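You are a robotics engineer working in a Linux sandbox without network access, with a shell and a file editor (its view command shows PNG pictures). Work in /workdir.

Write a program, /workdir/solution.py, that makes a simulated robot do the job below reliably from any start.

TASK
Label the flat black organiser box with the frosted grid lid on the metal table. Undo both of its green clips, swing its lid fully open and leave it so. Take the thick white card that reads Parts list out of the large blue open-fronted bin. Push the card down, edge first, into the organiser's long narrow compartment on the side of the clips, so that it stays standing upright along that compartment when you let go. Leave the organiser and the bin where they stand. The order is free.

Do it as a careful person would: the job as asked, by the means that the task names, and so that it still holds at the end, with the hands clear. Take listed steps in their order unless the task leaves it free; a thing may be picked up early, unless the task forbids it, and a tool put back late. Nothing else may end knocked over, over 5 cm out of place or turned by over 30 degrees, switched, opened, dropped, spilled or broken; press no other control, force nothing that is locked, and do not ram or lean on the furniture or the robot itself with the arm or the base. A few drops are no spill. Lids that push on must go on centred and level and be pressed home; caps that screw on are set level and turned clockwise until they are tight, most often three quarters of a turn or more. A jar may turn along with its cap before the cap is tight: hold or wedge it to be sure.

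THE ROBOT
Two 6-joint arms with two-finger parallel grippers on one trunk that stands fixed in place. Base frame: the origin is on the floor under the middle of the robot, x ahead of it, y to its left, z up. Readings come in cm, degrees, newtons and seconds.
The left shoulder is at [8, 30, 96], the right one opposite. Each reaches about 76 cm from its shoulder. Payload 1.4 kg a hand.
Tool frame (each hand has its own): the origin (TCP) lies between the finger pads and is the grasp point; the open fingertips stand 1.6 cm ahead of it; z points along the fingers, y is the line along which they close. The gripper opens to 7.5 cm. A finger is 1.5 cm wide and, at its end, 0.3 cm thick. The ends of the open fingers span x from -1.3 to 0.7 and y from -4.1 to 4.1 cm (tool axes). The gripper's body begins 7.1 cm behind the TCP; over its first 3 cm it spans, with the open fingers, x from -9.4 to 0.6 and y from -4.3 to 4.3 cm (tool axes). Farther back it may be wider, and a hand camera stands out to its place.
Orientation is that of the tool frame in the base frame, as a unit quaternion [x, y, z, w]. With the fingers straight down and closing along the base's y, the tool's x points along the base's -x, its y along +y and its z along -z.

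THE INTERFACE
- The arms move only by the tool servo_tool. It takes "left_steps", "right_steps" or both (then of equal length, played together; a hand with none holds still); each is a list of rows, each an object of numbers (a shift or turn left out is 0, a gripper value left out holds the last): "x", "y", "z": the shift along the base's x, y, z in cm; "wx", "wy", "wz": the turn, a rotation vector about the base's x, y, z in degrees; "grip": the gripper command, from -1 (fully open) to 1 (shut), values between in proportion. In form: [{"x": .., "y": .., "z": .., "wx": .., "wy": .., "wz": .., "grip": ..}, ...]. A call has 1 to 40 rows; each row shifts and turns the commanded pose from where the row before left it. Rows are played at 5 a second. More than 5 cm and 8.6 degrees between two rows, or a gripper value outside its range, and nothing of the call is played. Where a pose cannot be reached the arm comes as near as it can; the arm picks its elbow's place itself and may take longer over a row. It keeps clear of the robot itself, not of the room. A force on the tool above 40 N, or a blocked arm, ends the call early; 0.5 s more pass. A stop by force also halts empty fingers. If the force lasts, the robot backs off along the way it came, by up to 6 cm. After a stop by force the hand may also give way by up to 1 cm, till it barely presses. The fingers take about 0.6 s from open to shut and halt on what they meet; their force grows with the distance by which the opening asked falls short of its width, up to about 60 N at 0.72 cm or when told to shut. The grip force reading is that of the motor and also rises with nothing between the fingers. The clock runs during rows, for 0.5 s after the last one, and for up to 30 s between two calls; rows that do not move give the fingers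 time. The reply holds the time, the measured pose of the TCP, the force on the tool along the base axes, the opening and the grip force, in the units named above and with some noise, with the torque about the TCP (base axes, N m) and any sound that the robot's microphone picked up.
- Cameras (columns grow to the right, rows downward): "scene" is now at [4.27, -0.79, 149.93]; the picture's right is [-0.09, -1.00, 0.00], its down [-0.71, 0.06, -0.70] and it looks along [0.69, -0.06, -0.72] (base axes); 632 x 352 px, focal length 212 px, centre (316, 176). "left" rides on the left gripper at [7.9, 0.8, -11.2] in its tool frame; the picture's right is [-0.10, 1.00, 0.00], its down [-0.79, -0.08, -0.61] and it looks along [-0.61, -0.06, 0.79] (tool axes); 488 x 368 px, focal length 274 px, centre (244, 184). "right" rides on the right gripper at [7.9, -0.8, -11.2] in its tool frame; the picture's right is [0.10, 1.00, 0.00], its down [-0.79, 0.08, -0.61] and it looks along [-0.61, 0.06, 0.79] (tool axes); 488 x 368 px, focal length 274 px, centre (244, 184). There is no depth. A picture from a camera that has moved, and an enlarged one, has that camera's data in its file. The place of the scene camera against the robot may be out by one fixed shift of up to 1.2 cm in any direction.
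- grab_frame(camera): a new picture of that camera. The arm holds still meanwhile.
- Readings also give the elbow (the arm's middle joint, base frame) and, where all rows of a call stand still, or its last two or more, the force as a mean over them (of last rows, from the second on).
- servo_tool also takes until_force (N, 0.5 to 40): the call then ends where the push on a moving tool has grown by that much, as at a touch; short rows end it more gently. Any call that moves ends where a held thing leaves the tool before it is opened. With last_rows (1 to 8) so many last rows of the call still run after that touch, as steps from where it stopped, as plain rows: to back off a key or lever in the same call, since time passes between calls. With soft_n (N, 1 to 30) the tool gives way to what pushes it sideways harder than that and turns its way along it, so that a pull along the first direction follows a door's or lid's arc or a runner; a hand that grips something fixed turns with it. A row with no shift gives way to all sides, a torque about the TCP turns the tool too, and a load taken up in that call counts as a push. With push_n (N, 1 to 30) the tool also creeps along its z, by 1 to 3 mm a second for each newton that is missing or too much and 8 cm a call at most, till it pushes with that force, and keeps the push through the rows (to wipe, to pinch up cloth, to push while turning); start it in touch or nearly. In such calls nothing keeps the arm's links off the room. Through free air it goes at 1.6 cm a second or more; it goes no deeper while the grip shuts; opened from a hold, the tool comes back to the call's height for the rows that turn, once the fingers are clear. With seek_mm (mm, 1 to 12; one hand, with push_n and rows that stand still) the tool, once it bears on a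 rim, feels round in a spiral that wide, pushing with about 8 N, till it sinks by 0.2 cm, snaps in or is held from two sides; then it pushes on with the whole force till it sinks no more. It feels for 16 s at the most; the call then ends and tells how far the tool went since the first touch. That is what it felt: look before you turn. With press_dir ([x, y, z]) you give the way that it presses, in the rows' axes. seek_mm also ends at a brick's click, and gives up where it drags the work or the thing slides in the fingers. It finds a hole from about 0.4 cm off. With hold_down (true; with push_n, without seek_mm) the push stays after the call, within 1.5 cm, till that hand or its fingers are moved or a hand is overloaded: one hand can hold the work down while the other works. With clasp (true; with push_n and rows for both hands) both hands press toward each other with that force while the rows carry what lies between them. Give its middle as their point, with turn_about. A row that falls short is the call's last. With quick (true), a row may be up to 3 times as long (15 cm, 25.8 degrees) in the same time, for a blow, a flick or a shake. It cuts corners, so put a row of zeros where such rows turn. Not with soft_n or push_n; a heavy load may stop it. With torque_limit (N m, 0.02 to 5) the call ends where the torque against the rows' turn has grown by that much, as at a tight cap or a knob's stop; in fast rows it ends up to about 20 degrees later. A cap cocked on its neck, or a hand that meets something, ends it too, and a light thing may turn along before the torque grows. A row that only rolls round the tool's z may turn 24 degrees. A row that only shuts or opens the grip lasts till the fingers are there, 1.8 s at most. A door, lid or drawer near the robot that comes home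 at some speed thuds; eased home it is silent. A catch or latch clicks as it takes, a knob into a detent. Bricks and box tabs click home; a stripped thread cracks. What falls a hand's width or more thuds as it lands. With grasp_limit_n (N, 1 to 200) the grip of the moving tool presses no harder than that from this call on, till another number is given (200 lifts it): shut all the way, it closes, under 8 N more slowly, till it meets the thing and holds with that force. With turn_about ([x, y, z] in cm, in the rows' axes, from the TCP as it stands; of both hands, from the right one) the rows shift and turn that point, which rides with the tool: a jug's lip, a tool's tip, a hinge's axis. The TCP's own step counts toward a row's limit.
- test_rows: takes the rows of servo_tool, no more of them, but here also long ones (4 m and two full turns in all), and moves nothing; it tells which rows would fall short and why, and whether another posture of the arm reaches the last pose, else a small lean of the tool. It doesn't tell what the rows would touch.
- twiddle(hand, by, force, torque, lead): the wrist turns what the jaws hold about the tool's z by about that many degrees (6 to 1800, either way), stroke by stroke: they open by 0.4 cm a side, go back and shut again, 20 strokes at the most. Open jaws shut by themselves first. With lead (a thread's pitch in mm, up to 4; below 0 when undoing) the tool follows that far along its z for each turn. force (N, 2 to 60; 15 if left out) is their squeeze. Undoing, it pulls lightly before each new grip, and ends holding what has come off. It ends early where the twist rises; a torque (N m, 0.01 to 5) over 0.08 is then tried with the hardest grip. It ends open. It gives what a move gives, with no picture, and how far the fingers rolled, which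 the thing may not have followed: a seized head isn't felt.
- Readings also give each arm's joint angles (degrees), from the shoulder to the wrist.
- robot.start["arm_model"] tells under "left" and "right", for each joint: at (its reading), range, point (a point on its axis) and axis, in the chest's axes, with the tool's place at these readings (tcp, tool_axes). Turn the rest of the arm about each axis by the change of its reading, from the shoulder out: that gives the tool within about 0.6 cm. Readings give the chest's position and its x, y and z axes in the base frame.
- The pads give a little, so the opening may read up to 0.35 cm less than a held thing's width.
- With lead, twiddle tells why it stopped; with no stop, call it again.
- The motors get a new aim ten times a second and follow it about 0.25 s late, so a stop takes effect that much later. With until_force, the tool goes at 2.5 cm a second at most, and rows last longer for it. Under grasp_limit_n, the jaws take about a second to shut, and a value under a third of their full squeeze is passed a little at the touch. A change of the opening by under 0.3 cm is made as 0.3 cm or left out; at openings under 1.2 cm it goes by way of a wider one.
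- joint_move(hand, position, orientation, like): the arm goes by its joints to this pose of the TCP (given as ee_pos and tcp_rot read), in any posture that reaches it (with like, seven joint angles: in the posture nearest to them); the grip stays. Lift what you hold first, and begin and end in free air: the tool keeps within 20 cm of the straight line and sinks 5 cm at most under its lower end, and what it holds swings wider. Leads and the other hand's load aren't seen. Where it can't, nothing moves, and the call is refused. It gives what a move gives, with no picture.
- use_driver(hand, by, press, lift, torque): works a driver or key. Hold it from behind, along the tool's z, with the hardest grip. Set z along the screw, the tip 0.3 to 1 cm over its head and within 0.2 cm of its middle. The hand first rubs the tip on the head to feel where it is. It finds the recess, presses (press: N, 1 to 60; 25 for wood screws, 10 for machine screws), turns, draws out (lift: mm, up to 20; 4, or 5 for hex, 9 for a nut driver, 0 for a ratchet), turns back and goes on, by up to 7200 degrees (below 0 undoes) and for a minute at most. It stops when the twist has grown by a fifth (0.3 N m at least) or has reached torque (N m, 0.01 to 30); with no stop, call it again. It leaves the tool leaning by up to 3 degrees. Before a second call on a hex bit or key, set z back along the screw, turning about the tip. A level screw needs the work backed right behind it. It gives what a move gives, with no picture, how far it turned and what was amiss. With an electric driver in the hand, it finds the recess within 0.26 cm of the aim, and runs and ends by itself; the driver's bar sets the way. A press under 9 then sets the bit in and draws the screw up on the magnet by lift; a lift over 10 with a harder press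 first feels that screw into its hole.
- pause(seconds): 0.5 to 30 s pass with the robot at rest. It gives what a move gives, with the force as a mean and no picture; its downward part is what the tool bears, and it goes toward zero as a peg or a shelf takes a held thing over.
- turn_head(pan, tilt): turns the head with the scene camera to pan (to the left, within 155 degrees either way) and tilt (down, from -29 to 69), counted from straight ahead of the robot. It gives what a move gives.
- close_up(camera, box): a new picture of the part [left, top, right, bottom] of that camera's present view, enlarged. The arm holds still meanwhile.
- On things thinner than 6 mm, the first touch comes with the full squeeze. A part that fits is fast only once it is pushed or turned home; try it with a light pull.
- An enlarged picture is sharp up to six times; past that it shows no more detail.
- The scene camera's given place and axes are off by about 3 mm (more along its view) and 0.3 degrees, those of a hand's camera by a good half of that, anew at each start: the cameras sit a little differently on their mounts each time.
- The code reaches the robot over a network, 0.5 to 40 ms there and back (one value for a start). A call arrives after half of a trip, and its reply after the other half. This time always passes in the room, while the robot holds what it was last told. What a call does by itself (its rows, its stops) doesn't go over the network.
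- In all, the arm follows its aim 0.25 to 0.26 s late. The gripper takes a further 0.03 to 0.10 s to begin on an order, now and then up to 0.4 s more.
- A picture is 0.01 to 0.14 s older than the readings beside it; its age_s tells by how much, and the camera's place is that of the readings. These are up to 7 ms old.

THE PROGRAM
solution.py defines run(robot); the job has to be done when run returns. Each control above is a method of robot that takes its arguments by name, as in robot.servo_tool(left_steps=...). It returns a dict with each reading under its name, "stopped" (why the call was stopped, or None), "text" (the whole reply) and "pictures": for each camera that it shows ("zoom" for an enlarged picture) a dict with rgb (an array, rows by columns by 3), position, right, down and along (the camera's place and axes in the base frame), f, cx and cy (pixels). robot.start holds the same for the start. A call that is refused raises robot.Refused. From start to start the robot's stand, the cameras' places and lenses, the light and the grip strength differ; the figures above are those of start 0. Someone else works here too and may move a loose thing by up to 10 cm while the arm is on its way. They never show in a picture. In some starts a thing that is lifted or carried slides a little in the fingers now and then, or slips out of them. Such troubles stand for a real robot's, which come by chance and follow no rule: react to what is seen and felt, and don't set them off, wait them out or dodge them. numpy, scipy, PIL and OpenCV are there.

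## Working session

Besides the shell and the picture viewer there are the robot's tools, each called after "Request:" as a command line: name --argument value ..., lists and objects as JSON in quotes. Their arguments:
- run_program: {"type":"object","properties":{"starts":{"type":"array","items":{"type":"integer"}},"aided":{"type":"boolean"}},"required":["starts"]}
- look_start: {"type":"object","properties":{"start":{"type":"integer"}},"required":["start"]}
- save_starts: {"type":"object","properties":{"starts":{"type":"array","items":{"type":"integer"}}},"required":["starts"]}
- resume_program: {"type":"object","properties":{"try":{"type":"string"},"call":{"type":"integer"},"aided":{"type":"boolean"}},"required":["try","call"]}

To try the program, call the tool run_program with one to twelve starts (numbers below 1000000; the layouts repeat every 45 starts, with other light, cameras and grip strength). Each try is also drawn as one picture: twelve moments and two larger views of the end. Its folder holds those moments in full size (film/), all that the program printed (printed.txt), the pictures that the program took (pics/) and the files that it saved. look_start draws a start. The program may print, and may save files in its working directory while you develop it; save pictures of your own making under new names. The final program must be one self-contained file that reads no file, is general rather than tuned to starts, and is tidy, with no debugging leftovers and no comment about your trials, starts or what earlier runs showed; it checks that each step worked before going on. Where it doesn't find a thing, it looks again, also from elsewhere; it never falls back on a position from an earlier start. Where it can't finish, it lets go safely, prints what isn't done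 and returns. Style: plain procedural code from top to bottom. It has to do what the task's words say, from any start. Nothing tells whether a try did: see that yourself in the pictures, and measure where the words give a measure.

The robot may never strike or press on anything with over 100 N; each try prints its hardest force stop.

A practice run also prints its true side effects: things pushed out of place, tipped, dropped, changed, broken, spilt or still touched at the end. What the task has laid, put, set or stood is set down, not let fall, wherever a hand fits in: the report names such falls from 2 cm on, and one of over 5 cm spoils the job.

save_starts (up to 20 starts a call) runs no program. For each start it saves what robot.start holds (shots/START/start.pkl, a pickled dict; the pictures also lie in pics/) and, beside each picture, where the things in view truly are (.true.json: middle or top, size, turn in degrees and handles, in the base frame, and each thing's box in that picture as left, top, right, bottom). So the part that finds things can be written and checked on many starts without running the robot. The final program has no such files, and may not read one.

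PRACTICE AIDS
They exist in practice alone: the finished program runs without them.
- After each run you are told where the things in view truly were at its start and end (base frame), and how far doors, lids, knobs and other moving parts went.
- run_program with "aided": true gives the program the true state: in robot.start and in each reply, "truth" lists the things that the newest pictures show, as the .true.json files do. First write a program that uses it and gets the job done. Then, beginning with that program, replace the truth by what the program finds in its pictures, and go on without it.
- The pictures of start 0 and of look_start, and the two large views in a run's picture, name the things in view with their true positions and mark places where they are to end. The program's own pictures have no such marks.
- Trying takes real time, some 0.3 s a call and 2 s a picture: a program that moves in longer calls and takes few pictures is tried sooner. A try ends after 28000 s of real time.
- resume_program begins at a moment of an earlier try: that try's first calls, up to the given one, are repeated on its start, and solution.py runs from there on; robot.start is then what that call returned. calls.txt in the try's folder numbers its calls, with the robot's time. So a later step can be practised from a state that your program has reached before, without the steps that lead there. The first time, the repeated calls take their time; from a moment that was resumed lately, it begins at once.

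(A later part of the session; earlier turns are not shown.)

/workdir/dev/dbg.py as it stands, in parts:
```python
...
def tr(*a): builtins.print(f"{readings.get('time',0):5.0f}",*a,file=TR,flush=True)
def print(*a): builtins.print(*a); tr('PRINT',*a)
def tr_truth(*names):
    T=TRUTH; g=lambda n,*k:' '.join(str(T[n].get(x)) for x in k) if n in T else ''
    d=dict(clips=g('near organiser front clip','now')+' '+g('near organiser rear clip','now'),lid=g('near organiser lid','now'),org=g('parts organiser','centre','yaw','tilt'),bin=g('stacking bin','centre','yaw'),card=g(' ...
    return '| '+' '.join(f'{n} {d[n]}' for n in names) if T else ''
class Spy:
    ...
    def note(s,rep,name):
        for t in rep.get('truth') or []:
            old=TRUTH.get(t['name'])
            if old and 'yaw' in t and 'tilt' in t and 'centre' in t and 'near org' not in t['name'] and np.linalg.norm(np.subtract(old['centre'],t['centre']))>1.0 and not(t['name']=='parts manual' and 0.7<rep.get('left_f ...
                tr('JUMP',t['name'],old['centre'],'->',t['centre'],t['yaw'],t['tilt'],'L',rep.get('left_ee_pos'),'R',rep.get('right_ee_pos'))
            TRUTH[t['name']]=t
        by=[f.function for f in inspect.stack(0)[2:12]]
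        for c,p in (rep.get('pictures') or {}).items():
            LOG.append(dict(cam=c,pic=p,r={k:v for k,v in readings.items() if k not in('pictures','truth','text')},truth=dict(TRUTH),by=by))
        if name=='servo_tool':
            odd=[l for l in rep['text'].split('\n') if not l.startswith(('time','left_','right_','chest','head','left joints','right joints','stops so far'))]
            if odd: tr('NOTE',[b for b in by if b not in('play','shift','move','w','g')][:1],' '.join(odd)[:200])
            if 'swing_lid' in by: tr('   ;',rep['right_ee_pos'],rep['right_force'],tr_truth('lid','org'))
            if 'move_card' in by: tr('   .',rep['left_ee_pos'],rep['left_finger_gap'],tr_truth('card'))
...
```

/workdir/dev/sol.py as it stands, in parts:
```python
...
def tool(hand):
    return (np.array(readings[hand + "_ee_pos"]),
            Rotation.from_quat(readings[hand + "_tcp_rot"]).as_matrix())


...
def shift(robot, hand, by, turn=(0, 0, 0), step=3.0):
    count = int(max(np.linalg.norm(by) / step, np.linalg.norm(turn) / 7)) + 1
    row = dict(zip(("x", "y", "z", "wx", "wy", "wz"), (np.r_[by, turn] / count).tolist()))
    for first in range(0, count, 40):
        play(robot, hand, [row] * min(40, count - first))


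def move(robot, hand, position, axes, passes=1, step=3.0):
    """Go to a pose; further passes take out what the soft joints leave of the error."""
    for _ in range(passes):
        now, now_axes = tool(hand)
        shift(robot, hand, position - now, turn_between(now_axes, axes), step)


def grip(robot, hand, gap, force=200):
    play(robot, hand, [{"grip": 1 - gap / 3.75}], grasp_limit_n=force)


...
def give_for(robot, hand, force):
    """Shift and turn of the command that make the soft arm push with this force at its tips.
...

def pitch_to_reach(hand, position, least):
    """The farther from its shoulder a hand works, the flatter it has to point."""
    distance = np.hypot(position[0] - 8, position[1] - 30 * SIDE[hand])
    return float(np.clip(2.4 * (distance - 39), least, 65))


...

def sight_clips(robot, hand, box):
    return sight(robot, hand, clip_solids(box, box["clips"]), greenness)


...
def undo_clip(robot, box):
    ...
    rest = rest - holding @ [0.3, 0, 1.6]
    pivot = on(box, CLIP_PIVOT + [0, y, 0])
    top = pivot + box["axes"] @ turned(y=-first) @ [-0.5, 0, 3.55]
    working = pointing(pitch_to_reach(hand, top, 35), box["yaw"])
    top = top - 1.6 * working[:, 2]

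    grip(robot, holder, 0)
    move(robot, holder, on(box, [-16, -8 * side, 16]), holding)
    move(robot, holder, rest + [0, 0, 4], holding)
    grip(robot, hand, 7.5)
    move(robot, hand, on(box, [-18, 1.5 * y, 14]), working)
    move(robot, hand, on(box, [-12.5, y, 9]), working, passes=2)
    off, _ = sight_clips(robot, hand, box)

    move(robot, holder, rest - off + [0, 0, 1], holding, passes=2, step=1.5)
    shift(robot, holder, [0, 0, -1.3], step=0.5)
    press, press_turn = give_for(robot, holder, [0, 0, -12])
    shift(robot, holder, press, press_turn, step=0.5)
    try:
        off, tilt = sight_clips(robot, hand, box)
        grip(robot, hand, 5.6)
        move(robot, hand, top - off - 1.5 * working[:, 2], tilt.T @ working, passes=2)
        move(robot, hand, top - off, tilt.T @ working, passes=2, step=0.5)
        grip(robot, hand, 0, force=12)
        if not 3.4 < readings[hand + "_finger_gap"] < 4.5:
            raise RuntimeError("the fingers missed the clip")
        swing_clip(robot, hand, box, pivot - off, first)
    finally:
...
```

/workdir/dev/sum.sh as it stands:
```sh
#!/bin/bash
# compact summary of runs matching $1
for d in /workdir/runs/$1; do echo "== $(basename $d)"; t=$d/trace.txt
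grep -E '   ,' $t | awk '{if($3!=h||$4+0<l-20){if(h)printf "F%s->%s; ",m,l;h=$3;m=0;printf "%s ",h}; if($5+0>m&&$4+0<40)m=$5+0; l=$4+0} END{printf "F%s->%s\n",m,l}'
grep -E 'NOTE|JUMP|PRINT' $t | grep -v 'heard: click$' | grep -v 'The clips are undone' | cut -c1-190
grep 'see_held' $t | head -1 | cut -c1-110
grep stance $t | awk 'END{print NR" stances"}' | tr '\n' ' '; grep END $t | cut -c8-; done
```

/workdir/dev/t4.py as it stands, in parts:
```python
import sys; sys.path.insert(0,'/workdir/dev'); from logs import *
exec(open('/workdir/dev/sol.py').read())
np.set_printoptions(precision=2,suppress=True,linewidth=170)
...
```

```bash
cd /workdir; dev/sum.sh '032_*' | grep -v stances | cut -c1-150 | grep -v PRINT; echo; sed -n 1,40p runs/032_start51/trace.txt | cut -c1-130; echo; sed -n '/find_bin_and_card/,$p' runs/032_start57/trace.txt | grep -v '   \.' | cut -c1-150
```

```text
== 032_start51
left F5->78
   20 NOTE ['undo_clip'] stopped in row 13 (left hand): the arm was blocked (hand on something outside); the commanded pose is now the measured one
   92 NOTE ['undo_clip'] stopped in row 13 (left hand): the arm was blocked (hand on something outside); the commanded pose is now the measured one
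  119 NOTE ['undo_clip'] stopped in row 13 (left hand): the arm was blocked (hand on something outside); the commanded pose is now the measured one
  146 NOTE ['undo_clip'] stopped in row 13 (left hand): the arm was blocked (hand on something outside); the commanded pose is now the measured one
  173 NOTE ['undo_clip'] stopped in row 13 (left hand): the arm was blocked (hand on something outside); the commanded pose is now the measured one
  200 NOTE ['undo_clip'] stopped in row 13 (left hand): the arm was blocked (hand on something outside); the commanded pose is now the measured one
== 032_start52
left F7->78; right F4.5->66
  146 NOTE ['lift_card'] stopped in row 6 (left hand): the held thing left the tool; the commanded pose is now the measured one
  180 see_held_card moved in hand [-0.45  1.61 -2.1 ] [ 2.15  4.02 -0.96]
== 032_start53
right F8->65; left F8->74
  166 see_held_card moved in hand [-0.46  0.77 -2.22] [2.85 2.91 1.11]
== 032_start54
right F7->78; left F6->76
  160 see_held_card moved in hand [ 0.31  1.24 -0.56] [-0.52  2.54 -1.51]
== 032_start55
left F5->67; right F5->77
  154 see_held_card moved in hand [0.82 0.24 0.31] [ 1.77 -4.15  0.5 ]
== 032_start56
left F5->71; right F4.5->58
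  155 see_held_card moved in hand [-0.64  0.19 -0.88] [0.36 2.62 0.37]
== 032_start57
left F4->31; right F5.5->76; left F2.5->61
   33 NOTE ['swing_clip'] stopped in row 1 (left hand): the held thing left the tool; the commanded pose is now the measured one
  188 NOTE ['lift_card'] stopped in row 2 (left hand): the held thing left the tool; the commanded pose is now the measured one
  219 NOTE ['carry_card'] heard: thud stopped in row 6 (left hand): the held thing left the tool; the commanded pose is now the measured one
  222 NOTE ['grip'] heard: thud, thud
== 032_start58
right F7.5->78; left F5->71
  161 see_held_card moved in hand [-0.42 -0.08  0.25] [ 0.48 -0.71 -0.05]
== 032_start59
right F5->78; left F5->77
  150 see_held_card moved in hand [-0.69  0.23 -0.82] [-1.18  4.98 -2.12]
== 032_start60
left F4->71; right F5.5->76
  154 see_held_card moved in hand [ 0.4  -0.14 -0.86] [-0.28  4.82 -0.11]
== 032_start61
left F6->78; right F6->77
  163 see_held_card moved in hand [-0.57  1.08 -0.85] [-1.57  3.06 -2.28]
== 032_start62
left F5->78; right F5->76
  157 see_held_card moved in hand [ 0.12 -0.13  1.14] [ 2.25 -4.03 -0.12]

    5 find_organiser [ 53.95 -15.34  85.5 ] 0.3 [-0.17  0.32] 
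   16 sight right greenness [-0.38 -0.56  1.46 -0.61 -3.34  1.29] 0.98
   20 NOTE ['undo_clip'] stopped in row 13 (left hand): the arm was blocked (hand on something outside); the commanded pose is now
   23 PRINT Looking again: the left hand was stopped: stopped in row 13 (left hand): the arm was blocked (hand on something outsid
   32 find_organiser [ 54.16 -15.49  85.47] 0.0 [ 0.45 -0.17] 
   44 sight left greenness [ 0.46  1.38 -0.75  4.75  2.79 -0.97] 0.98
   49 sight left greenness [ 0.45  1.38 -0.74  4.74  2.84 -0.93] 0.97
   56    , left 0 2.5  [0.2, -1.1, 3.4]
   57    , left 6 2  [4.9, -5.7, 5.5]
   58    , left 9 3  [4.4, -5.5, 5.3]
   59    , left 11 4  [5.9, -6.6, 5.8]
   60    , left 14 5  [5.7, -6.4, 5.1]
   61    , left 40 2  [3.5, -2.8, 2.7]
   62    , left 78 2  [-2.3, 2.1, 2.3]
   78 find_organiser [ 54.72 -15.91  85.47] -2.4 [ 0.38 74.83] 
   89 sight right greenness [-0.36 -0.53  1.44 -0.68 -3.07  1.17] 0.96
   92 NOTE ['undo_clip'] stopped in row 13 (left hand): the arm was blocked (hand on something outside); the commanded pose is now
   96 PRINT Looking again: the left hand was stopped: stopped in row 13 (left hand): the arm was blocked (hand on something outsid
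  105 find_organiser [ 54.72 -15.91  85.46] -2.4 [ 0.27 74.8 ] 
  116 sight right greenness [-0.36 -0.48  1.45 -0.73 -3.04  1.2 ] 0.96
  119 NOTE ['undo_clip'] stopped in row 13 (left hand): the arm was blocked (hand on something outside); the commanded pose is now
  123 PRINT Looking again: the left hand was stopped: stopped in row 13 (left hand): the arm was blocked (hand on something outsid
  132 find_organiser [ 54.65 -15.9   85.49] -2.4 [ 0.26 74.45] 
  143 sight right greenness [-0.24 -0.5   1.47 -0.55 -2.35  1.17] 0.96
  146 NOTE ['undo_clip'] stopped in row 13 (left hand): the arm was blocked (hand on something outside); the commanded pose is now
  150 PRINT Looking again: the left hand was stopped: stopped in row 13 (left hand): the arm was blocked (hand on something outsid
  159 find_organiser [ 54.66 -15.9   85.47] -2.4 [ 0.34 74.62] 
  170 sight right greenness [-0.34 -0.53  1.46 -0.66 -2.91  1.11] 0.95
  173 NOTE ['undo_clip'] stopped in row 13 (left hand): the arm was blocked (hand on something outside); the commanded pose is now
  177 PRINT Looking again: the left hand was stopped: stopped in row 13 (left hand): the arm was blocked (hand on something outsid
  186 find_organiser [ 54.66 -15.9   85.48] -2.3 [ 0.46 74.8 ] 
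  196 sight right greenness [-0.35 -0.53  1.48 -0.67 -3.06  1.07] 0.98
  200 NOTE ['undo_clip'] stopped in row 13 (left hand): the arm was blocked (hand on something outside); the commanded pose is now
  204 PRINT Looking again: the left hand was stopped: stopped in row 13 (left hand): the arm was blocked (hand on something outsid
  213 find_organiser [ 54.67 -15.9   85.48] -2.3 [ 0.41 74.77] 
  213 PRINT Not done: undo the clips, open the lid, stand the card in the organiser (no tries are left).
  213 END 

  173 find_bin_and_card [55.54 22.19 85.33] -0.1 [55.46 14.2  85.73] [ 0.36 -0.   -0.14] 0.93 
  179 confirm 83
  182 sight left blueness [0.11 0.31 0.01 2.61 1.01 0.95] 0.99
  188 NOTE ['lift_card'] stopped in row 2 (left hand): the held thing left the tool; the commanded pose is now the measured one
  194 PRINT Looking again: the left hand was stopped: stopped in row 2 (left hand): the held thing left the tool; the commanded pose is now the measur
  198 find_organiser [ 53.52 -10.01  85.34] -0.0 [74.55 74.54] 
  198 find_bin_and_card [55.54 22.19 85.34] -0.1 [54.62 13.97 85.74] [ 1.13 -0.02 -2.26] 0.83 
  204 confirm 86
  206 sight left blueness [0.11 0.27 0.   2.71 0.99 0.91] 0.92
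  219 NOTE ['carry_card'] heard: thud stopped in row 6 (left hand): the held thing left the tool; the commanded pose is now the measured one
  222 NOTE ['grip'] heard: thud, thud
  226 PRINT Looking again: the left hand was stopped: stopped in row 6 (left hand): the held thing left the tool; the commanded pose is now the measur
  232 find_organiser [ 53.51 -10.    85.4 ] 0.0 [74.84 74.69] 
  237 PRINT Looking again: no card was found standing in the bin
  239 find_organiser [ 53.49 -10.    85.42] -0.0 [74.98 74.2 ] 
  244 PRINT Looking again: no card was found standing in the bin
  246 find_organiser [ 53.54 -10.01  85.33] -0.0 [74.33 74.2 ] 
  246 PRINT Not done: stand the card in the organiser (no tries are left).
  246 END 
```

View /workdir/runs/032_start57/film.png

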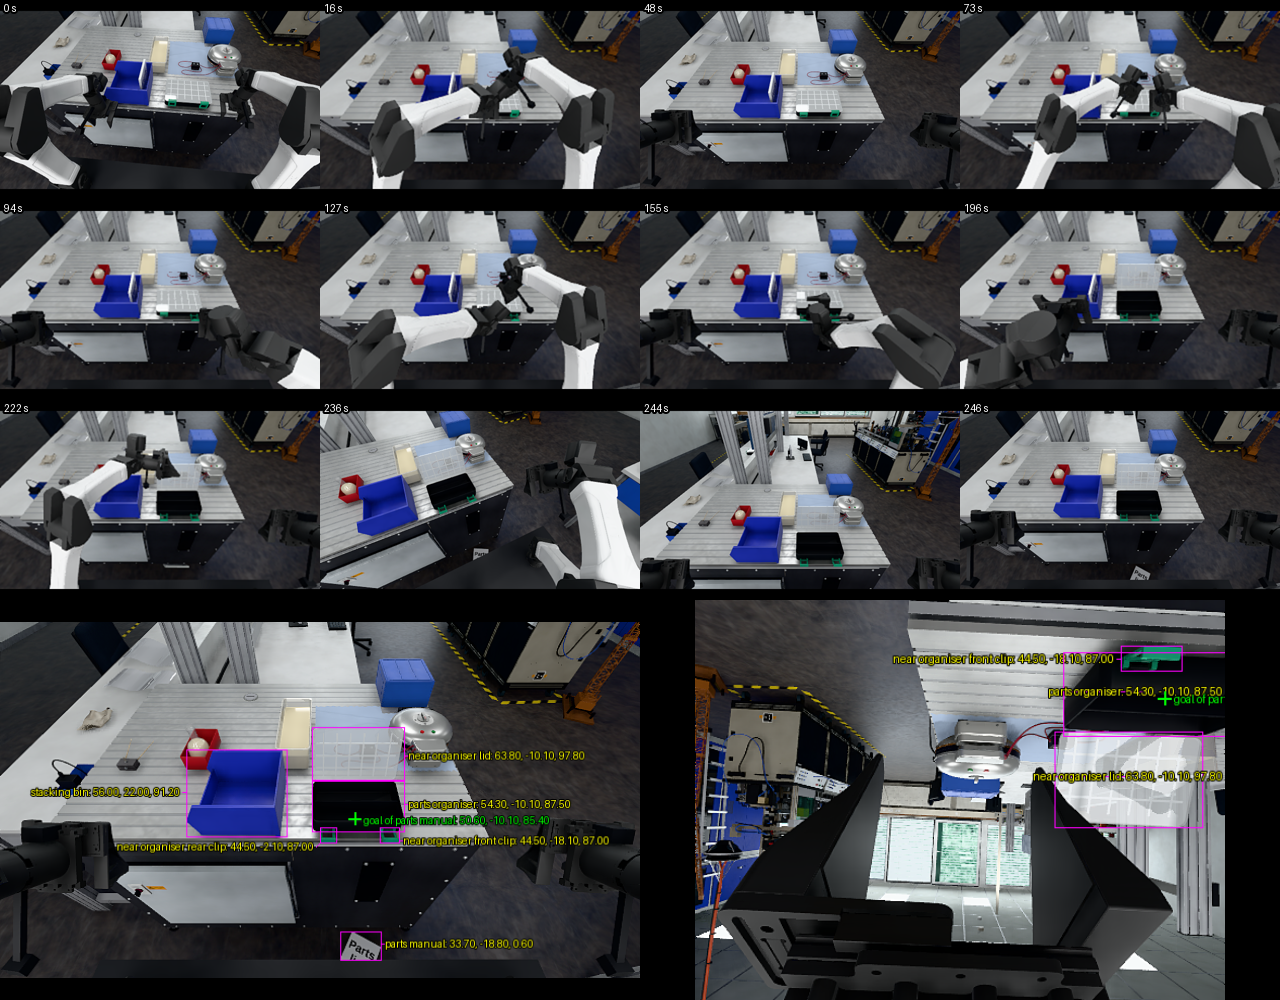

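```bash
cd /workdir; awk '$1>=182 && $1<=226' runs/032_start57/trace.txt | cut -c1-110; sed -n '170,200p' runs/032_start57/calls.txt | cut -c1-200; echo; grep -h -B3 -A1 'held thing left' runs/0*/trace.txt | grep -v PRINT | cut -c1-150 | head -60
```

```text
  182 sight left blueness [0.11 0.31 0.01 2.61 1.01 0.95] 0.99
  182    . [44.75, 14.15, 101.19] 5.49 
  183    . [52.16, 13.92, 100.11] 5.49 
  184    . [52.72, 13.77, 100.64] 5.49 
  185    . [52.76, 13.77, 100.65] 1.17 
  186    . [53.05, 13.63, 102.2] 1.17 
  188 NOTE ['lift_card'] stopped in row 2 (left hand): the held thing left the tool; the commanded pose is now
  188    . [53.12, 13.59, 106.78] 0.0 
  189    . [53.13, 13.58, 106.75] 1.79 
  190    . [53.13, 13.59, 106.75] 2.6 
  191    . [53.13, 13.59, 106.75] 7.49 
  192    . [53.3, 13.47, 113.88] 7.49 
  194 PRINT Looking again: the left hand was stopped: stopped in row 2 (left hand): the held thing left the to
  198 find_organiser [ 53.52 -10.01  85.34] -0.0 [74.55 74.54] 
  198 find_bin_and_card [55.54 22.19 85.34] -0.1 [54.62 13.97 85.74] [ 1.13 -0.02 -2.26] 0.83 
  198    . [26.8, 38.17, 103.39] 7.49 
  200    . [36.97, 14.39, 108.75] 7.49 
  202    . [41.56, 14.2, 107.6] 7.49 
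  203    . [41.96, 14.22, 107.51] 7.49 
  204 confirm 86
  204    . [44.36, 13.94, 102.07] 7.49 
  206    . [43.91, 14.11, 101.26] 7.49 
  206 sight left blueness [0.11 0.27 0.   2.71 0.99 0.91] 0.92
  206    . [43.9, 14.11, 101.22] 5.49 
  207    . [51.4, 13.61, 100.03] 5.49 
  209    . [51.85, 13.51, 100.68] 5.49 
  210    . [51.91, 13.47, 100.76] 1.17 
  211    . [52.17, 13.34, 102.44] 1.17 
  213    . [51.94, 13.49, 104.86] 1.17 
  214    . [52.33, 13.36, 117.0] 1.17 
  216    . [50.43, -1.59, 115.85] 1.17 
  219 NOTE ['carry_card'] heard: thud stopped in row 6 (left hand): the held thing left the tool; the commande
  219    . [49.96, -6.84, 111.04] 0.0 
  222 NOTE ['grip'] heard: thud, thud
  222    . [49.97, -6.83, 111.03] 1.79 
  223    . [49.97, -6.84, 111.03] 2.6 
  224    . [49.97, -6.84, 111.03] 7.49 
  224    . [49.78, -6.71, 119.45] 7.49 
  226 PRINT Looking again: the left hand was stopped: stopped in row 6 (left hand): the held thing left the to
170 203.8 s grab_frame
171 205.6 s servo_tool
172 206.4 s servo_tool
173 206.4 s grab_frame
174 207.4 s servo_tool
175 209.2 s servo_tool
176 209.9 s servo_tool
177 211.3 s servo_tool
178 213.0 s servo_tool
179 213.9 s servo_tool
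180 216.1 s servo_tool
181 219.4 s servo_tool
182 221.7 s servo_tool
183 222.6 s servo_tool
184 223.5 s servo_tool
185 224.5 s servo_tool
186 226.2 s servo_tool
187 228.2 s servo_tool
188 231.9 s servo_tool
189 231.9 s grab_frame
190 232.0 s close_up
191 232.3 s grab_frame
192 232.3 s close_up
193 233.9 s turn_head
194 233.9 s grab_frame
195 234.0 s close_up
196 235.8 s turn_head
197 235.8 s grab_frame
198 235.9 s close_up
199 237.4 s turn_head
200 237.5 s grab_frame

   79    , right 4 3.5 | clips 2.5 75.0 org [54.4, -15.3, 87.5] -1.0 0 [-1.5, 0.2, 0.1]
   80    , right 30 2 | clips 23.6 75.0 org [54.4, -15.3, 87.5] -1.0 0 [5.8, 1.0, 3.9]
   82    , right 58 2 | clips 50.0 75.0 org [54.4, -15.3, 87.5] -1.0 0 [6.6, 2.3, -0.5]
   82 NOTE ['swing_clip'] stopped in row 4 (right hand): the held thing left the tool; the commanded pose is now the measured one
   99 find_organiser [ 54.74 -14.85  85.74] -1.0 [66.7  76.03] | org [54.4, -15.3, 87.5] -1.0 0 clips 66.0 75.0 lid -0.0
--
  157    . [58.54, 13.59, 102.6] 1.15 | card [61.3, 13.5, 95.1] -90.0 0 [86.8, 103.3]
  159    . [58.32, 13.61, 104.95] 1.15 | card [61.2, 13.6, 97.4] -90.0 0 [89.1, 105.7]
  160 JUMP parts manual [61.2, 13.6, 97.4] -> [59.1, 13.4, 93.6] -89.0 0 L [58.68, 13.46, 111.54] R [26.86, -37.89, 104.3]
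  160 NOTE ['take_card'] stopped in row 4 (left hand): the held thing left the tool; the commanded pose is now the measured one
  160    . [58.68, 13.46, 111.54] 0.0 | card [59.1, 13.4, 93.6] -89.0 0 [85.4, 101.9]
  169 find_organiser [ 59.1  -10.33  85.8 ] -0.4 [73.22 75.  ] | org [59.1, -10.0, 87.5] 0.0 0 clips 73.4 75.0 lid 105.0
--
  147    . [52.58, 12.88, 101.58] 5.5 
  148    . [52.97, 12.86, 101.97] 5.5 
  149    . [53.02, 12.86, 102.12] 1.15 
  150 NOTE ['lift_card'] stopped in row 6 (left hand): the held thing left the tool; the commanded pose is now the measured one
  150    . [53.54, 12.66, 105.34] 0.0 
--
  154    . [53.54, 12.67, 105.35] 2.59 
  154    . [53.54, 12.68, 105.36] 7.46 
  156    . [53.66, 12.68, 112.62] 7.46 
  162 find_organiser [54.76 -9.98 85.41] -0.5 [75.77 76.68] 
--
  143    . [52.5, 13.17, 101.23] 5.48 
  144    . [53.2, 13.21, 101.9] 5.48 
  145    . [53.29, 13.35, 101.89] 1.16 
  146 NOTE ['lift_card'] stopped in row 6 (left hand): the held thing left the tool; the commanded pose is now the measured one
  146    . [53.7, 13.2, 105.0] 0.0 
--
  149    . [53.63, 13.14, 104.88] 2.6 
  150    . [53.66, 13.17, 104.93] 7.47 
  151    . [53.8, 13.07, 112.18] 7.47 
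  157 find_organiser [ 55.07 -10.31  84.93] -0.6 [76.21 76.23] 
--
   31    , left 7 3  [5.5, -4.6, 2.8]
   32    , left 9 4  [4.8, -2.7, 3.1]
   33    , left 31 2  [2.9, -1.8, 2.2]
   33 NOTE ['swing_clip'] stopped in row 1 (left hand): the held thing left the tool; the commanded pose is now the measured one
   48 find_organiser [53.29 -9.86 85.31] 0.1 [ 0.05 17.09] 
--
  184    . [52.72, 13.77, 100.64] 5.49 
  185    . [52.76, 13.77, 100.65] 1.17 
  186    . [53.05, 13.63, 102.2] 1.17 
  188 NOTE ['lift_card'] stopped in row 2 (left hand): the held thing left the tool; the commanded pose is now the measured one
  188    . [53.12, 13.59, 106.78] 0.0 
--
  190    . [53.13, 13.59, 106.75] 2.6 
  191    . [53.13, 13.59, 106.75] 7.49 
  192    . [53.3, 13.47, 113.88] 7.49 
  198 find_organiser [ 53.52 -10.01  85.34] -0.0 [74.55 74.54] 
--
  213    . [51.94, 13.49, 104.86] 1.17 
  214    . [52.33, 13.36, 117.0] 1.17 
  216    . [50.43, -1.59, 115.85] 1.17 
  219 NOTE ['carry_card'] heard: thud stopped in row 6 (left hand): the held thing left the tool; the commanded pose is now the measured one
  219    . [49.96, -6.84, 111.04] 0.0 
--
  223    . [49.97, -6.84, 111.03] 2.6 
  224    . [49.97, -6.84, 111.03] 7.49 
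```

```bash
cd /workdir; cat > dev/slides.py <<'E'
import re,glob,numpy as np
for f in sorted(glob.glob('runs/0*/trace.txt')):
    seq=[]
    for l in open(f):
        m=re.match(r'\s*(\d+)\s+\. \[(.*?)\] ([\d.]+) \| card \[(.*?)\] (\S+) (\S+) \[(.*?)\]',l)
        if m:
            t=int(m[1]); p=np.array(eval(m[2])); g=float(m[3]); c=np.array(eval(m[4])); ft=eval(m[7])
            if .9<g<1.35: seq.append((t,p[2]-c[2],np.linalg.norm((p-c)[:2]),ft[1]-ft[0]))
            elif seq and g<.5: seq.append((t,99,0,0))
    if seq: print(f[5:16],' '.join('OUT' if s[1]==99 else f"{s[1]:.1f}"+('*' if s[3]>17.2 else '') for s in seq)[:130])
E
python3 dev/slides.py
```

```text
021_start1/ 6.0 6.2 6.2 6.2 6.2 6.4 6.4 6.5 6.5 6.4 6.3 6.5 6.4 6.4
021_start4/ 7.4 7.6 7.6 7.5 7.3 7.6 7.6 7.8 7.7 7.6 7.7 7.6
022_start10 5.3 5.4 5.4 5.3 5.9 6.0 6.0 5.9 5.9 6.0 5.9 5.9
022_start11 7.3 7.5 7.5 7.5 7.4 7.7 7.7 7.9 7.8 7.7 7.7 7.6
022_start3/ 5.9 6.1 6.1 6.0 5.9 6.7 6.7 6.7 6.5 6.6 6.4 6.5
022_start5/ 5.4 5.5 5.6 5.4 5.8 6.1 6.0 5.9 5.9 5.8 5.9 5.9
022_start7/ 8.2 8.4 8.3 8.4 7.6* 8.0 8.0 8.3 8.2 8.2 8.1 8.1
022_start9/ 7.4 7.6 7.6 7.5 7.0 7.2 7.2 7.4 7.4 7.4 7.3 7.3
025_start16 7.9 8.1 8.1 8.5 7.6 7.9 7.8 8.2 8.2 8.1 8.1 8.0
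027_start16 8.0 8.2 8.1 8.1 7.3* 7.5 7.6 7.9 7.9 7.9 7.8 7.8
027_start6/ 8.7 9.0 9.0 8.8 11.0 8.4 8.4 8.9 9.4* 9.4* 9.2* 9.3 9.2 9.0
028_start12 7.4 7.5 7.4 7.4 7.3 7.4 7.5 7.7 7.6 7.5 7.4 7.4
028_start13 6.6 6.6 6.7 6.6 6.5 6.8 6.8 6.9 6.8 6.9 6.9 6.8
028_start14 8.3 8.5 8.5 8.3 7.7* 8.0 8.1 8.3 8.4 8.2 8.3 8.2
028_start15 7.9 8.1 8.1 8.0 7.4* 7.8 7.8 8.1 8.0 7.8 7.9 7.8
028_start17 5.1 5.2 5.2 5.3 5.8 5.9 6.0 5.9 5.9 5.9 5.8 5.8
029_start14 8.0 8.2 8.2 8.1 7.5* 7.7 7.8 8.1 8.0 8.0 8.0 7.8
029_start15 8.1 8.2 8.3 8.2 7.4* 7.9 8.0 8.1 8.1 8.0 8.0 7.9
029_start8/ 7.4 7.5 7.5 OUT 7.4 7.6 7.5 7.5 9.3 7.6 7.2 6.3 7.8 7.8 7.7 7.6
030_start14 8.0 8.2 8.2 8.1 7.5* 7.7 7.8 8.1 8.1 7.9 8.0 8.0 8.2 8.2 8.1 8.1 8.2 8.4 8.3 8.2 7.6* 7.9 8.0 8.2 8.2 8.1 8.1 8.0
```

```bash
cd /workdir; sed -n '/find_bin_and_card/,$p' runs/027_start6/trace.txt | tail -32 | cut -c1-125; for d in runs/03[12]_*; do echo -n "$(basename $d) "; grep see_held $d/trace.txt | sed -n 2,3p | sed 's/.*in hand//' | tr -s ' ' | tr '\n' '|'; echo; done
```

```text
  142    . [52.15, 7.77, 102.4] 5.49 | card [56.0, 8.9, 93.6] -90.0 0 [85.4, 101.9]
  143    . [52.2, 7.67, 102.44] 1.15 | card [56.0, 8.1, 93.7] -94.0 1 [85.4, 102.0]
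  144    . [52.49, 7.48, 103.8] 1.15 | card [56.2, 7.9, 94.8] -94.0 1 [86.4, 103.1]
  146    . [52.35, 7.67, 106.42] 1.15 | card [56.1, 7.9, 97.4] -94.0 1 [89.2, 105.7]
  147    . [52.44, 7.62, 119.55] 1.15 | card [56.4, 7.7, 110.7] -94.0 1 [102.3, 119.1]
  149    . [51.68, -6.32, 116.15] 1.15 | card [51.5, -8.6, 105.2] 178.0 13 [96.7, 113.7]
  152    . [51.75, -12.65, 107.82] 1.15 | card [51.3, -14.3, 99.4] 176.0 10 [91.0, 107.8]
  154    . [51.99, -12.79, 106.73] 1.15 | card [51.8, -14.4, 98.3] 177.0 10 [90.0, 106.6]
  155 see_held_card moved in hand [-0.18  1.13 -1.75] [-1.51  7.48 -2.54]
  155    . [49.84, -14.16, 108.96] 1.15 | card [51.1, -15.8, 100.1] 178.0 3 [91.6, 108.7]
  157    . [49.77, -14.16, 107.97] 1.15 | card [50.9, -15.6, 98.6] 179.0 3 [90.0, 107.3]
  158    . [49.55, -14.05, 103.45] 1.15 | card [50.7, -15.5, 94.1] 179.0 3 [85.5, 102.8]
  159    . [49.73, -14.01, 103.87] 1.15 | card [50.8, -15.6, 94.7] 178.0 3 [86.1, 103.3]
  160 see_held_card moved in hand [-0.06  0.29 -1.08] [ 2.75  0.02 -0.73]
  160 stance [-3.13 -0.11  0.74] [ 2.55 -0.33 -0.92] | card [50.8, -15.6, 94.7] 178.0 3 [86.1, 103.3]
  160    . [50.02, -13.96, 104.38] 1.15 | card [51.2, -16.0, 95.1] 179.0 1 [86.8, 103.5]
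  161    . [49.88, -13.58, 104.7] 1.15 | card [51.0, -15.7, 95.5] 180.0 1 [87.2, 103.7]
  162 see_held_card moved in hand [ 0.05 -0.06 -0.01] [ 0.05 -0.07 -0.05]
  162 stance [-3.11 -0.49  1.63] [-0.04  0.23  0.23] | card [51.0, -15.7, 95.5] 180.0 1 [87.2, 103.7]
  162    . [49.53, -13.4, 102.81] 1.15 | card [50.5, -15.3, 93.8] 179.0 2 [85.4, 102.1]
  166 see_held_card moved in hand [ 0.16 -0.    0.17] [-0.22 -0.27  0.01]
  166 stance [-3.71 -0.12 -0.1 ] [0.42 1.12 0.01] | card [50.5, -15.3, 93.8] 179.0 2 [85.4, 102.1]
  166    . [49.5, -13.39, 102.73] 1.74 | card [50.4, -15.3, 93.7] 179.0 1 [85.4, 101.9]
  167    . [49.5, -13.38, 102.73] 2.66 | card [50.3, -15.3, 93.7] 179.0 0 [85.4, 101.9]
  168    . [49.48, -13.38, 102.7] 7.5 | card [50.3, -15.3, 93.6] 179.0 0 [85.4, 101.9]
  169 see_held_card moved in hand [ 0.24 -0.05  0.16] [-0.73 -1.86  0.24]
  169 stance [-3.71 -0.15 -0.27] [-0.04 -0.28  0.22] | card [50.3, -15.3, 93.6] 179.0 0 [85.4, 101.9]
  169    . [49.34, -13.32, 110.64] 7.5 | card [50.3, -15.3, 93.6] 179.0 0 [85.4, 101.9]
  179 find_organiser [ 54.77 -14.83  85.75] -0.9 [67.07 75.61] | org [54.4, -15.3, 87.5] -1.0 0 clips 66.3 75.0 lid 105.0
  179 stance [-3.68 -0.18 -0.29] [-0.27 -0.34  0.09] | card [50.3, -15.3, 93.6] 179.0 0 [85.4, 101.9]
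  179 PRINT The clips are undone, the lid is open and the card stands in the organiser.
  179 END | org [54.4, -15.3, 87.5] -1.0 0 clips 66.3 75.0 lid 105.0 bin [56.0, 17.0, 91.2] -90.0 card [50.3, -15.3, 93.6] 17
031_start45  [-0.17 -0.25 -0.17] [ 0.02 -0.17 -0.54]| [ 0.04 -0.01 0.05] [ 0.04 -0.31 0.03]|
031_start46  [ 0.01 -0.09 -0.02] [-0.05 -0.36 -0.43]| [-0.11 0.02 0.19] [-0.01 -0. 0.28]|
031_start47  [-0.05 -0.06 -0.13] [-0.03 0.04 -0.35]| [-0.02 -0. 0.1 ] [ 0.03 -0.02 0.14]|
031_start48  [-0.3 -0.17 0.05] [-0.02 -0.11 -0.02]| [ 0.08 0.01 -0.07] [-0.2 0.03 -0.27]|
031_start49  [-0.06 -0.12 -0.11] [ 0.21 -0.07 -0.23]| [0.02 0.01 0.1 ] [-0.21 0.09 0.1 ]|
031_start50  [-0.11 -0.14 -0.05] [-0.09 -0.19 -0.2 ]| [-0.06 -0.04 0. ] [0.04 0.21 0.05]|
032_start51 
032_start52  [ 0.03 0.16 -0.13] [0.04 0.35 0.02]| [0.18 0.13 0.08] [ 0.06 -0.34 -0.2 ]|
032_start53  [-0.19 -0.29 0.16] [-0.16 -0.27 -0.03]| [ 0.09 -0.01 0.04] [-0.03 -0.03 -0.44]|
032_start54  [-0.03 -0.08 -0.28] [ 0.19 0.21 -0.25]| [0.02 0.05 0.1 ] [-0.06 0.1 0.01]|
032_start55  [-0.31 -0.12 0.09] [ 0.17 -0.06 -0.25]| [ 0.07 -0.06 -0.02] [-0.14 -0.06 -0.15]|
032_start56  [-0.14 0.03 -0.02] [-0.07 0.05 -0.28]| [-0.01 0.02 0.14] [-0.06 0.04 0.19]|
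032_start57 
032_start58  [-0.19 0.02 -0.15] [ 0.14 -0.09 -0.17]| [-0.02 0.01 0.09] [-0.07 0.19 -0.03]|
032_start59  [-0.11 -0.02 -0.07] [ 0.17 -0.27 -0.18]| [ 0.03 0.02 -0.02] [0.05 0.19 0.15]|
032_start60  [ 0.02 0.23 -0.26] [ 0.2 0.28 -0.14]| [ 0.13 0.01 -0.08] [-0.1 0.16 0.13]|
032_start61  [-0. -0.01 -0.49] [ 0.4 0.28 -0.21]| [0.09 0.02 0.12] [-0.04 -0.24 0.18]|
032_start62  [-0.31 -0.03 -0.09] [ 0.15 -0.13 -0.49]| [-0.02 0.03 0.11] [-0.12 0.13 0.03]|
```

```bash
cd /workdir; python3 - <<'E'
s=open('dev/sol.py').read()
def rep(a,b):
    global s
    assert s.count(a)==1,(s.count(a),a)
    s=s.replace(a,b)
rep('''def pitch_to_reach(''','''def touch_down(robot, hand):
    """Lower the hand in short steps till it no longer follows them."""
    shift(robot, hand, [0, 0, -1.5], step=0.5)
    for _ in range(10):
        height = tool(hand)[0][2]
        shift(robot, hand, [0, 0, -0.7], step=0.4)
        if height - tool(hand)[0][2] < 0.35:
            return
    raise RuntimeError(f"the {hand} hand touches nothing")


def pitch_to_reach(''')
rep('''    move(robot, holder, rest - off + [0, 0, 1], holding, passes=2, step=1.5)
    shift(robot, holder, [0, 0, -1.3], step=0.5)
    press, press_turn = give_for(robot, holder, [0, 0, -12])
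    shift(robot, holder, press, press_turn, step=0.5)
    try:
        off, tilt''','''    move(robot, holder, rest - off + [0, 0, 4], holding, step=1.5)
    touch_down(robot, holder)
    press, press_turn = give_for(robot, holder, [0, 0, -12])
    try:
        shift(robot, holder, press, press_turn, step=0.5)
        off, tilt''')
open('dev/sol.py','w').write(s)
d=open('dev/dbg.py').read()
if 'touch_down' not in d:
    d=d.replace("            if 'swing_lid' in by:","            if 'touch_down' in by or (by[:3]==['play','shift','undo_clip']): tr('   _',rep['left_ee_pos'],rep['right_ee_pos'],rep['left_force'][2],rep['right_force'][2],tr_truth('org'))\n            if 'swing_lid' in by:")
    open('dev/dbg.py','w').write(d)
E
cat dev/sol.py dev/dbg.py > solution.py
```

```text
(no output)
```

Request:
run_program --starts '[51]' --aided true

```text
start 51: the program ran to its end; ended at 185 s after 164 calls; force stops 0; side effects: none; picture: runs/033_start51/film.png
truly, at the start (base frame, cm): near organiser front clip middle [45.7, -23.0, 89.3], turned to 0.0 degrees (shut 0.0, open 75.0); near organiser rear clip middle [45.7, -7.0, 89.3], turned to 0.0 degrees (shut 0.0, open 75.0); near organiser lid middle [53.6, -15.0, 90.4], turned to -0.0 degrees (shut 0.0, open 105.0); parts manual middle [56.0, 8.9, 93.6], turned -90.0 degrees; parts organiser middle [54.0, -15.0, 87.5], turned 0.0 degrees; stacking bin middle [56.0, 17.0, 91.2], turned -90.0 degrees; front pull cord middle [73.7, -22.5, 86.1]; cabinet latch middle [42.6, 54.7, 59.5], turned to -0.0 degrees (shut 0.0, open 90.0); lid pull block middle [78.5, -21.2, 86.8], turned -90.0 degrees; rear pull cord middle [80.5, -21.0, 86.2]; control cabinet door middle [43.0, 32.1, 47.0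], turned to 0.0 degrees (shut 0.0, open 115.0)
truly, at the end (base frame, cm): near organiser front clip middle [44.9, -23.3, 87.0], turned to 75.0 degrees (shut 0.0, open 75.0); near organiser rear clip middle [45.0, -7.3, 87.0], turned to 75.0 degrees (shut 0.0, open 75.0); near organiser lid middle [64.3, -15.3, 97.8], turned to 105.0 degrees (shut 0.0, open 105.0); parts manual middle [51.1, -15.8, 93.6], turned 180.0 degrees; near organiser compartment top [51.1, -15.3, 85.4], turned 0.0 degrees; stacking bin middle [56.0, 17.0, 91.2], turned -90.0 degrees; parts organiser middle [54.8, -15.3, 87.5], turned 0.0 degrees
truly, parts that move: near organiser front clip turns from 0 (shut) to 75 (open) degrees: 0 at the start, 0 to 75 on the way, 75 at the end; near organiser rear clip turns from 0 (shut) to 75 (open) degrees: 0 at the start, 0 to 75 on the way, 75 at the end; near organiser lid turns from 0 (shut) to 105 (open) degrees: -0 at the start, -0 to 105 on the way, 105 at the end; cabinet latch turns from 0 (shut) to 90 (open) degrees: -0 at the start, -0 to -0 on the way, -0 at the end; control cabinet door turns from 0 (shut) to 115 (open) degrees: 0 at the start, 0 to 0 on the way, 0 at the end; waffle iron lid turns from 0 (shut) to 100 (open) degrees: -0 at the start, -0 to -0 on the way, -0 at the end; browning dial turns from 0 (shut) to 240 (open) degrees: 0 at the start, 0 to 0 on the way, 0 at the end
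The clips are undone, the lid is open and the card stands in the organiser.
```

```bash
cd /workdir; awk '$1<=112' runs/033_start51/trace.txt | cut -c1-130
```

```text
    5 find_organiser [ 53.95 -15.34  85.5 ] 0.3 [-0.17  0.32] | org [54.0, -15.0, 87.5] 0.0 0 clips 0.0 0.0 lid -0.0
   16 sight right greenness [-0.36 -0.55  1.46 -0.59 -3.23  1.24] 0.99
   17    _ [50.61, -10.86, 94.63] [41.61, -23.29, 94.42] 5.4 0.0 | org [54.1, -15.1, 87.5] 0.0 0
   18    _ [50.88, -11.06, 94.62] [41.61, -23.29, 94.42] 3.5 -0.4 | org [54.2, -15.1, 87.5] 0.0 0
   19    _ [50.81, -11.07, 94.24] [41.62, -23.28, 94.43] 8.2 -0.3 | org [54.2, -15.1, 87.5] 0.0 0
   22 sight right greenness [-0.51 -0.46  1.48 -0.53 -3.16  1.53] 0.98
   29    , right 0 2.5 | clips -0.0 0.0 org [54.2, -15.1, 87.5] 0.0 0 [-4.5, -0.4, 1.0]
   30    , right 3 3.5 | clips 2.0 0.0 org [54.2, -15.1, 87.5] 0.0 0 [5.4, 1.8, 2.2]
   31    , right 5 4.5 | clips 3.6 0.0 org [54.2, -15.1, 87.5] 0.0 0 [5.2, -0.3, 2.1]
   32    , right 7 5.5 | clips 4.5 0.0 org [54.2, -15.1, 87.5] 0.0 0 [8.5, 0.7, 1.5]
   33    , right 8 6.5 | clips 5.5 0.0 org [54.2, -15.1, 87.5] 0.0 0 [7.8, -0.3, 1.8]
   34    , right 32 2 | clips 27.9 0.0 org [54.1, -15.1, 87.5] -1.0 0 [5.7, 1.0, 0.3]
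   35    , right 51 2 | clips 46.1 0.0 org [54.1, -15.1, 87.5] -1.0 0 [3.0, 0.3, 2.4]
   36    , right 69 2 | clips 63.0 0.0 org [54.1, -15.1, 87.5] -1.0 0 [2.5, -0.3, 3.5]
   38    _ [50.86, -11.09, 94.26] [39.23, -22.85, 91.44] 8.1 -2.7 | org [54.2, -15.1, 87.5] 0.0 0
   39    _ [51.25, -11.17, 94.68] [39.24, -22.84, 91.45] 0.3 -2.5 | org [54.2, -15.1, 87.5] 0.0 0
   41    _ [50.46, -10.47, 98.08] [39.24, -22.84, 91.46] -4.1 -1.1 | org [54.2, -15.1, 87.5] 0.0 0
   51 find_organiser [ 54.08 -15.43  85.57] -0.2 [75.61 -0.21] | org [54.2, -15.1, 87.5] 0.0 0 clips 75.0 0.0 lid -0.0
   63 sight left greenness [ 0.36  1.4  -0.66  4.94  2.41 -0.92] 0.96
   64    _ [41.72, -7.46, 94.88] [50.51, -20.17, 95.85] 0.8 0.8 | org [54.2, -15.1, 87.5] 0.0 0
   65    _ [41.72, -7.46, 94.87] [50.53, -20.2, 95.17] 1.5 1.9 | org [54.2, -15.1, 87.5] 0.0 0
   66    _ [41.72, -7.46, 94.87] [50.6, -20.16, 94.55] 0.8 1.7 | org [54.2, -15.1, 87.5] 0.0 0
   67    _ [41.72, -7.45, 94.86] [50.54, -20.2, 93.88] 0.7 2.4 | org [54.2, -15.1, 87.5] 0.0 0
   68    _ [41.76, -7.46, 94.83] [50.49, -20.21, 93.11] 1.4 0.5 | org [54.2, -15.1, 87.5] 0.0 0
   69    _ [41.76, -7.46, 94.83] [50.39, -20.23, 92.38] 1.4 2.0 | org [54.2, -15.1, 87.5] 0.0 0
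   70    _ [41.76, -7.46, 94.82] [50.45, -20.24, 92.16] 1.5 4.2 | org [54.2, -15.1, 87.5] 0.0 0
   70    _ [41.76, -7.45, 94.8] [50.35, -20.23, 92.03] 1.6 12.1 | org [54.2, -15.1, 87.5] 0.0 0
   73 sight left greenness [ 0.37  1.41 -0.65  4.9   2.52 -0.94] 0.97
   80    , left 0 2.5 | clips 75.0 0.3 org [54.2, -15.1, 87.5] 0.0 0 [-3.4, 4.7, 0.0]
   81    , left 5 2 | clips 75.0 2.0 org [54.2, -15.1, 87.5] 0.0 0 [6.2, -4.8, 4.9]
   82    , left 8 3 | clips 75.0 4.4 org [54.2, -15.1, 87.5] 0.0 0 [4.6, -4.6, 4.8]
   82    , left 10 4 | clips 75.0 5.3 org [54.2, -15.1, 87.5] 0.0 0 [5.7, -4.4, 3.9]
   84    , left 12 5 | clips 75.0 6.4 org [54.2, -15.1, 87.5] 0.0 0 [0.3, 2.8, 2.1]
   84    , left 13 6 | clips 75.0 7.2 org [54.2, -15.1, 87.5] 0.0 0 [7.5, -4.5, 4.5]
   86    , left 19 2 | clips 75.0 13.1 org [54.2, -15.1, 87.5] 0.0 0 [5.6, -3.5, 4.4]
   87    , left 34 2 | clips 75.0 32.0 org [54.2, -15.1, 87.5] 0.0 0 [3.6, -6.4, 4.7]
   88    , left 42 2 | clips 75.0 38.5 org [54.2, -15.1, 87.5] 0.0 0 [-1.2, -3.3, 6.2]
   89    , left 46 2 | clips 75.0 43.2 org [54.2, -15.1, 87.5] 0.0 0 [-1.3, -4.7, 7.4]
   90    , left 49 3 | clips 75.0 45.6 org [54.2, -15.1, 87.5] 0.0 0 [-0.9, -5.0, 7.8]
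   90    , left 66 2 | clips 75.0 64.8 org [54.3, -15.1, 87.5] -1.0 0 [-2.6, -0.8, 4.7]
   91    , left 76 2 | clips 75.0 75.0 org [54.3, -15.2, 87.5] -1.0 0 [-3.9, 1.1, 8.0]
   92    , left 76 3 | clips 75.0 75.0 org [54.4, -15.2, 87.5] -1.0 0 [-3.8, -1.9, 6.6]
   93    , left 77 4 | clips 75.0 75.0 org [54.4, -15.2, 87.5] -1.0 0 [-5.0, 3.7, 9.8]
   94    , left 78 5 | clips 75.0 75.0 org [54.4, -15.2, 87.5] -1.0 0 [-5.7, 3.2, 10.2]
   97    _ [37.78, -8.61, 93.27] [50.45, -20.3, 92.0] -1.7 12.0 | org [54.4, -15.2, 87.5] -1.0 0
   98    _ [37.76, -8.63, 93.26] [50.54, -20.2, 92.15] -0.5 -0.3 | org [54.4, -15.2, 87.5] -1.0 0
   99    _ [37.75, -8.63, 93.26] [50.35, -20.22, 96.78] -0.7 -3.9 | org [54.4, -15.2, 87.5] -1.0 0
  109 find_organiser [ 54.29 -15.56  85.52] -0.8 [75.17 76.05] | org [54.4, -15.2, 87.5] -1.0 0 clips 75.0 75.0 lid -0.0
  109 lid_angle 2
  109 lid_angle 2
  109    ; [26.61, -37.95, 104.0] [0.0, -0.2, 0.4] | lid -0.0 org [54.4, -15.2, 87.5] -1.0 0
  111    ; [36.09, -17.64, 97.6] [0.7, -1.5, 2.9] | lid -0.0 org [54.4, -15.2, 87.5] -1.0 0
```

```bash
cd /workdir; python3 - <<'E'
s=open('dev/sol.py').read()
def rep(a,b):
    global s
    assert s.count(a)==1,(s.count(a),a)
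    s=s.replace(a,b)
rep('''    move(robot, holder, rest + [0, 0, 4], holding)
''','''    move(robot, holder, rest + [0, 0, 5], holding, passes=2)
''')
rep('''    off, _ = sight_clips(robot, hand, box)

    move(robot, holder, rest - off + [0, 0, 4], holding, step=1.5)
''','''    sight_clips(robot, hand, box)

''')
open('dev/sol.py','w').write(s)
E
cat > dev/force_drop.py <<'E'

_shc=see_held_card; CNT=[0]; DROP_AT=1
def see_held_card(robot,held):
    CNT[0]+=1
    if CNT[0]==DROP_AT:
        grip(robot,'left',1.6); robot.pause(seconds=1); grip(robot,'left',0)
        raise RuntimeError('forced')
    return _shc(robot,held)
E
cat dev/sol.py dev/dbg.py dev/force_drop.py > solution.py
```

```text
(no output)
```

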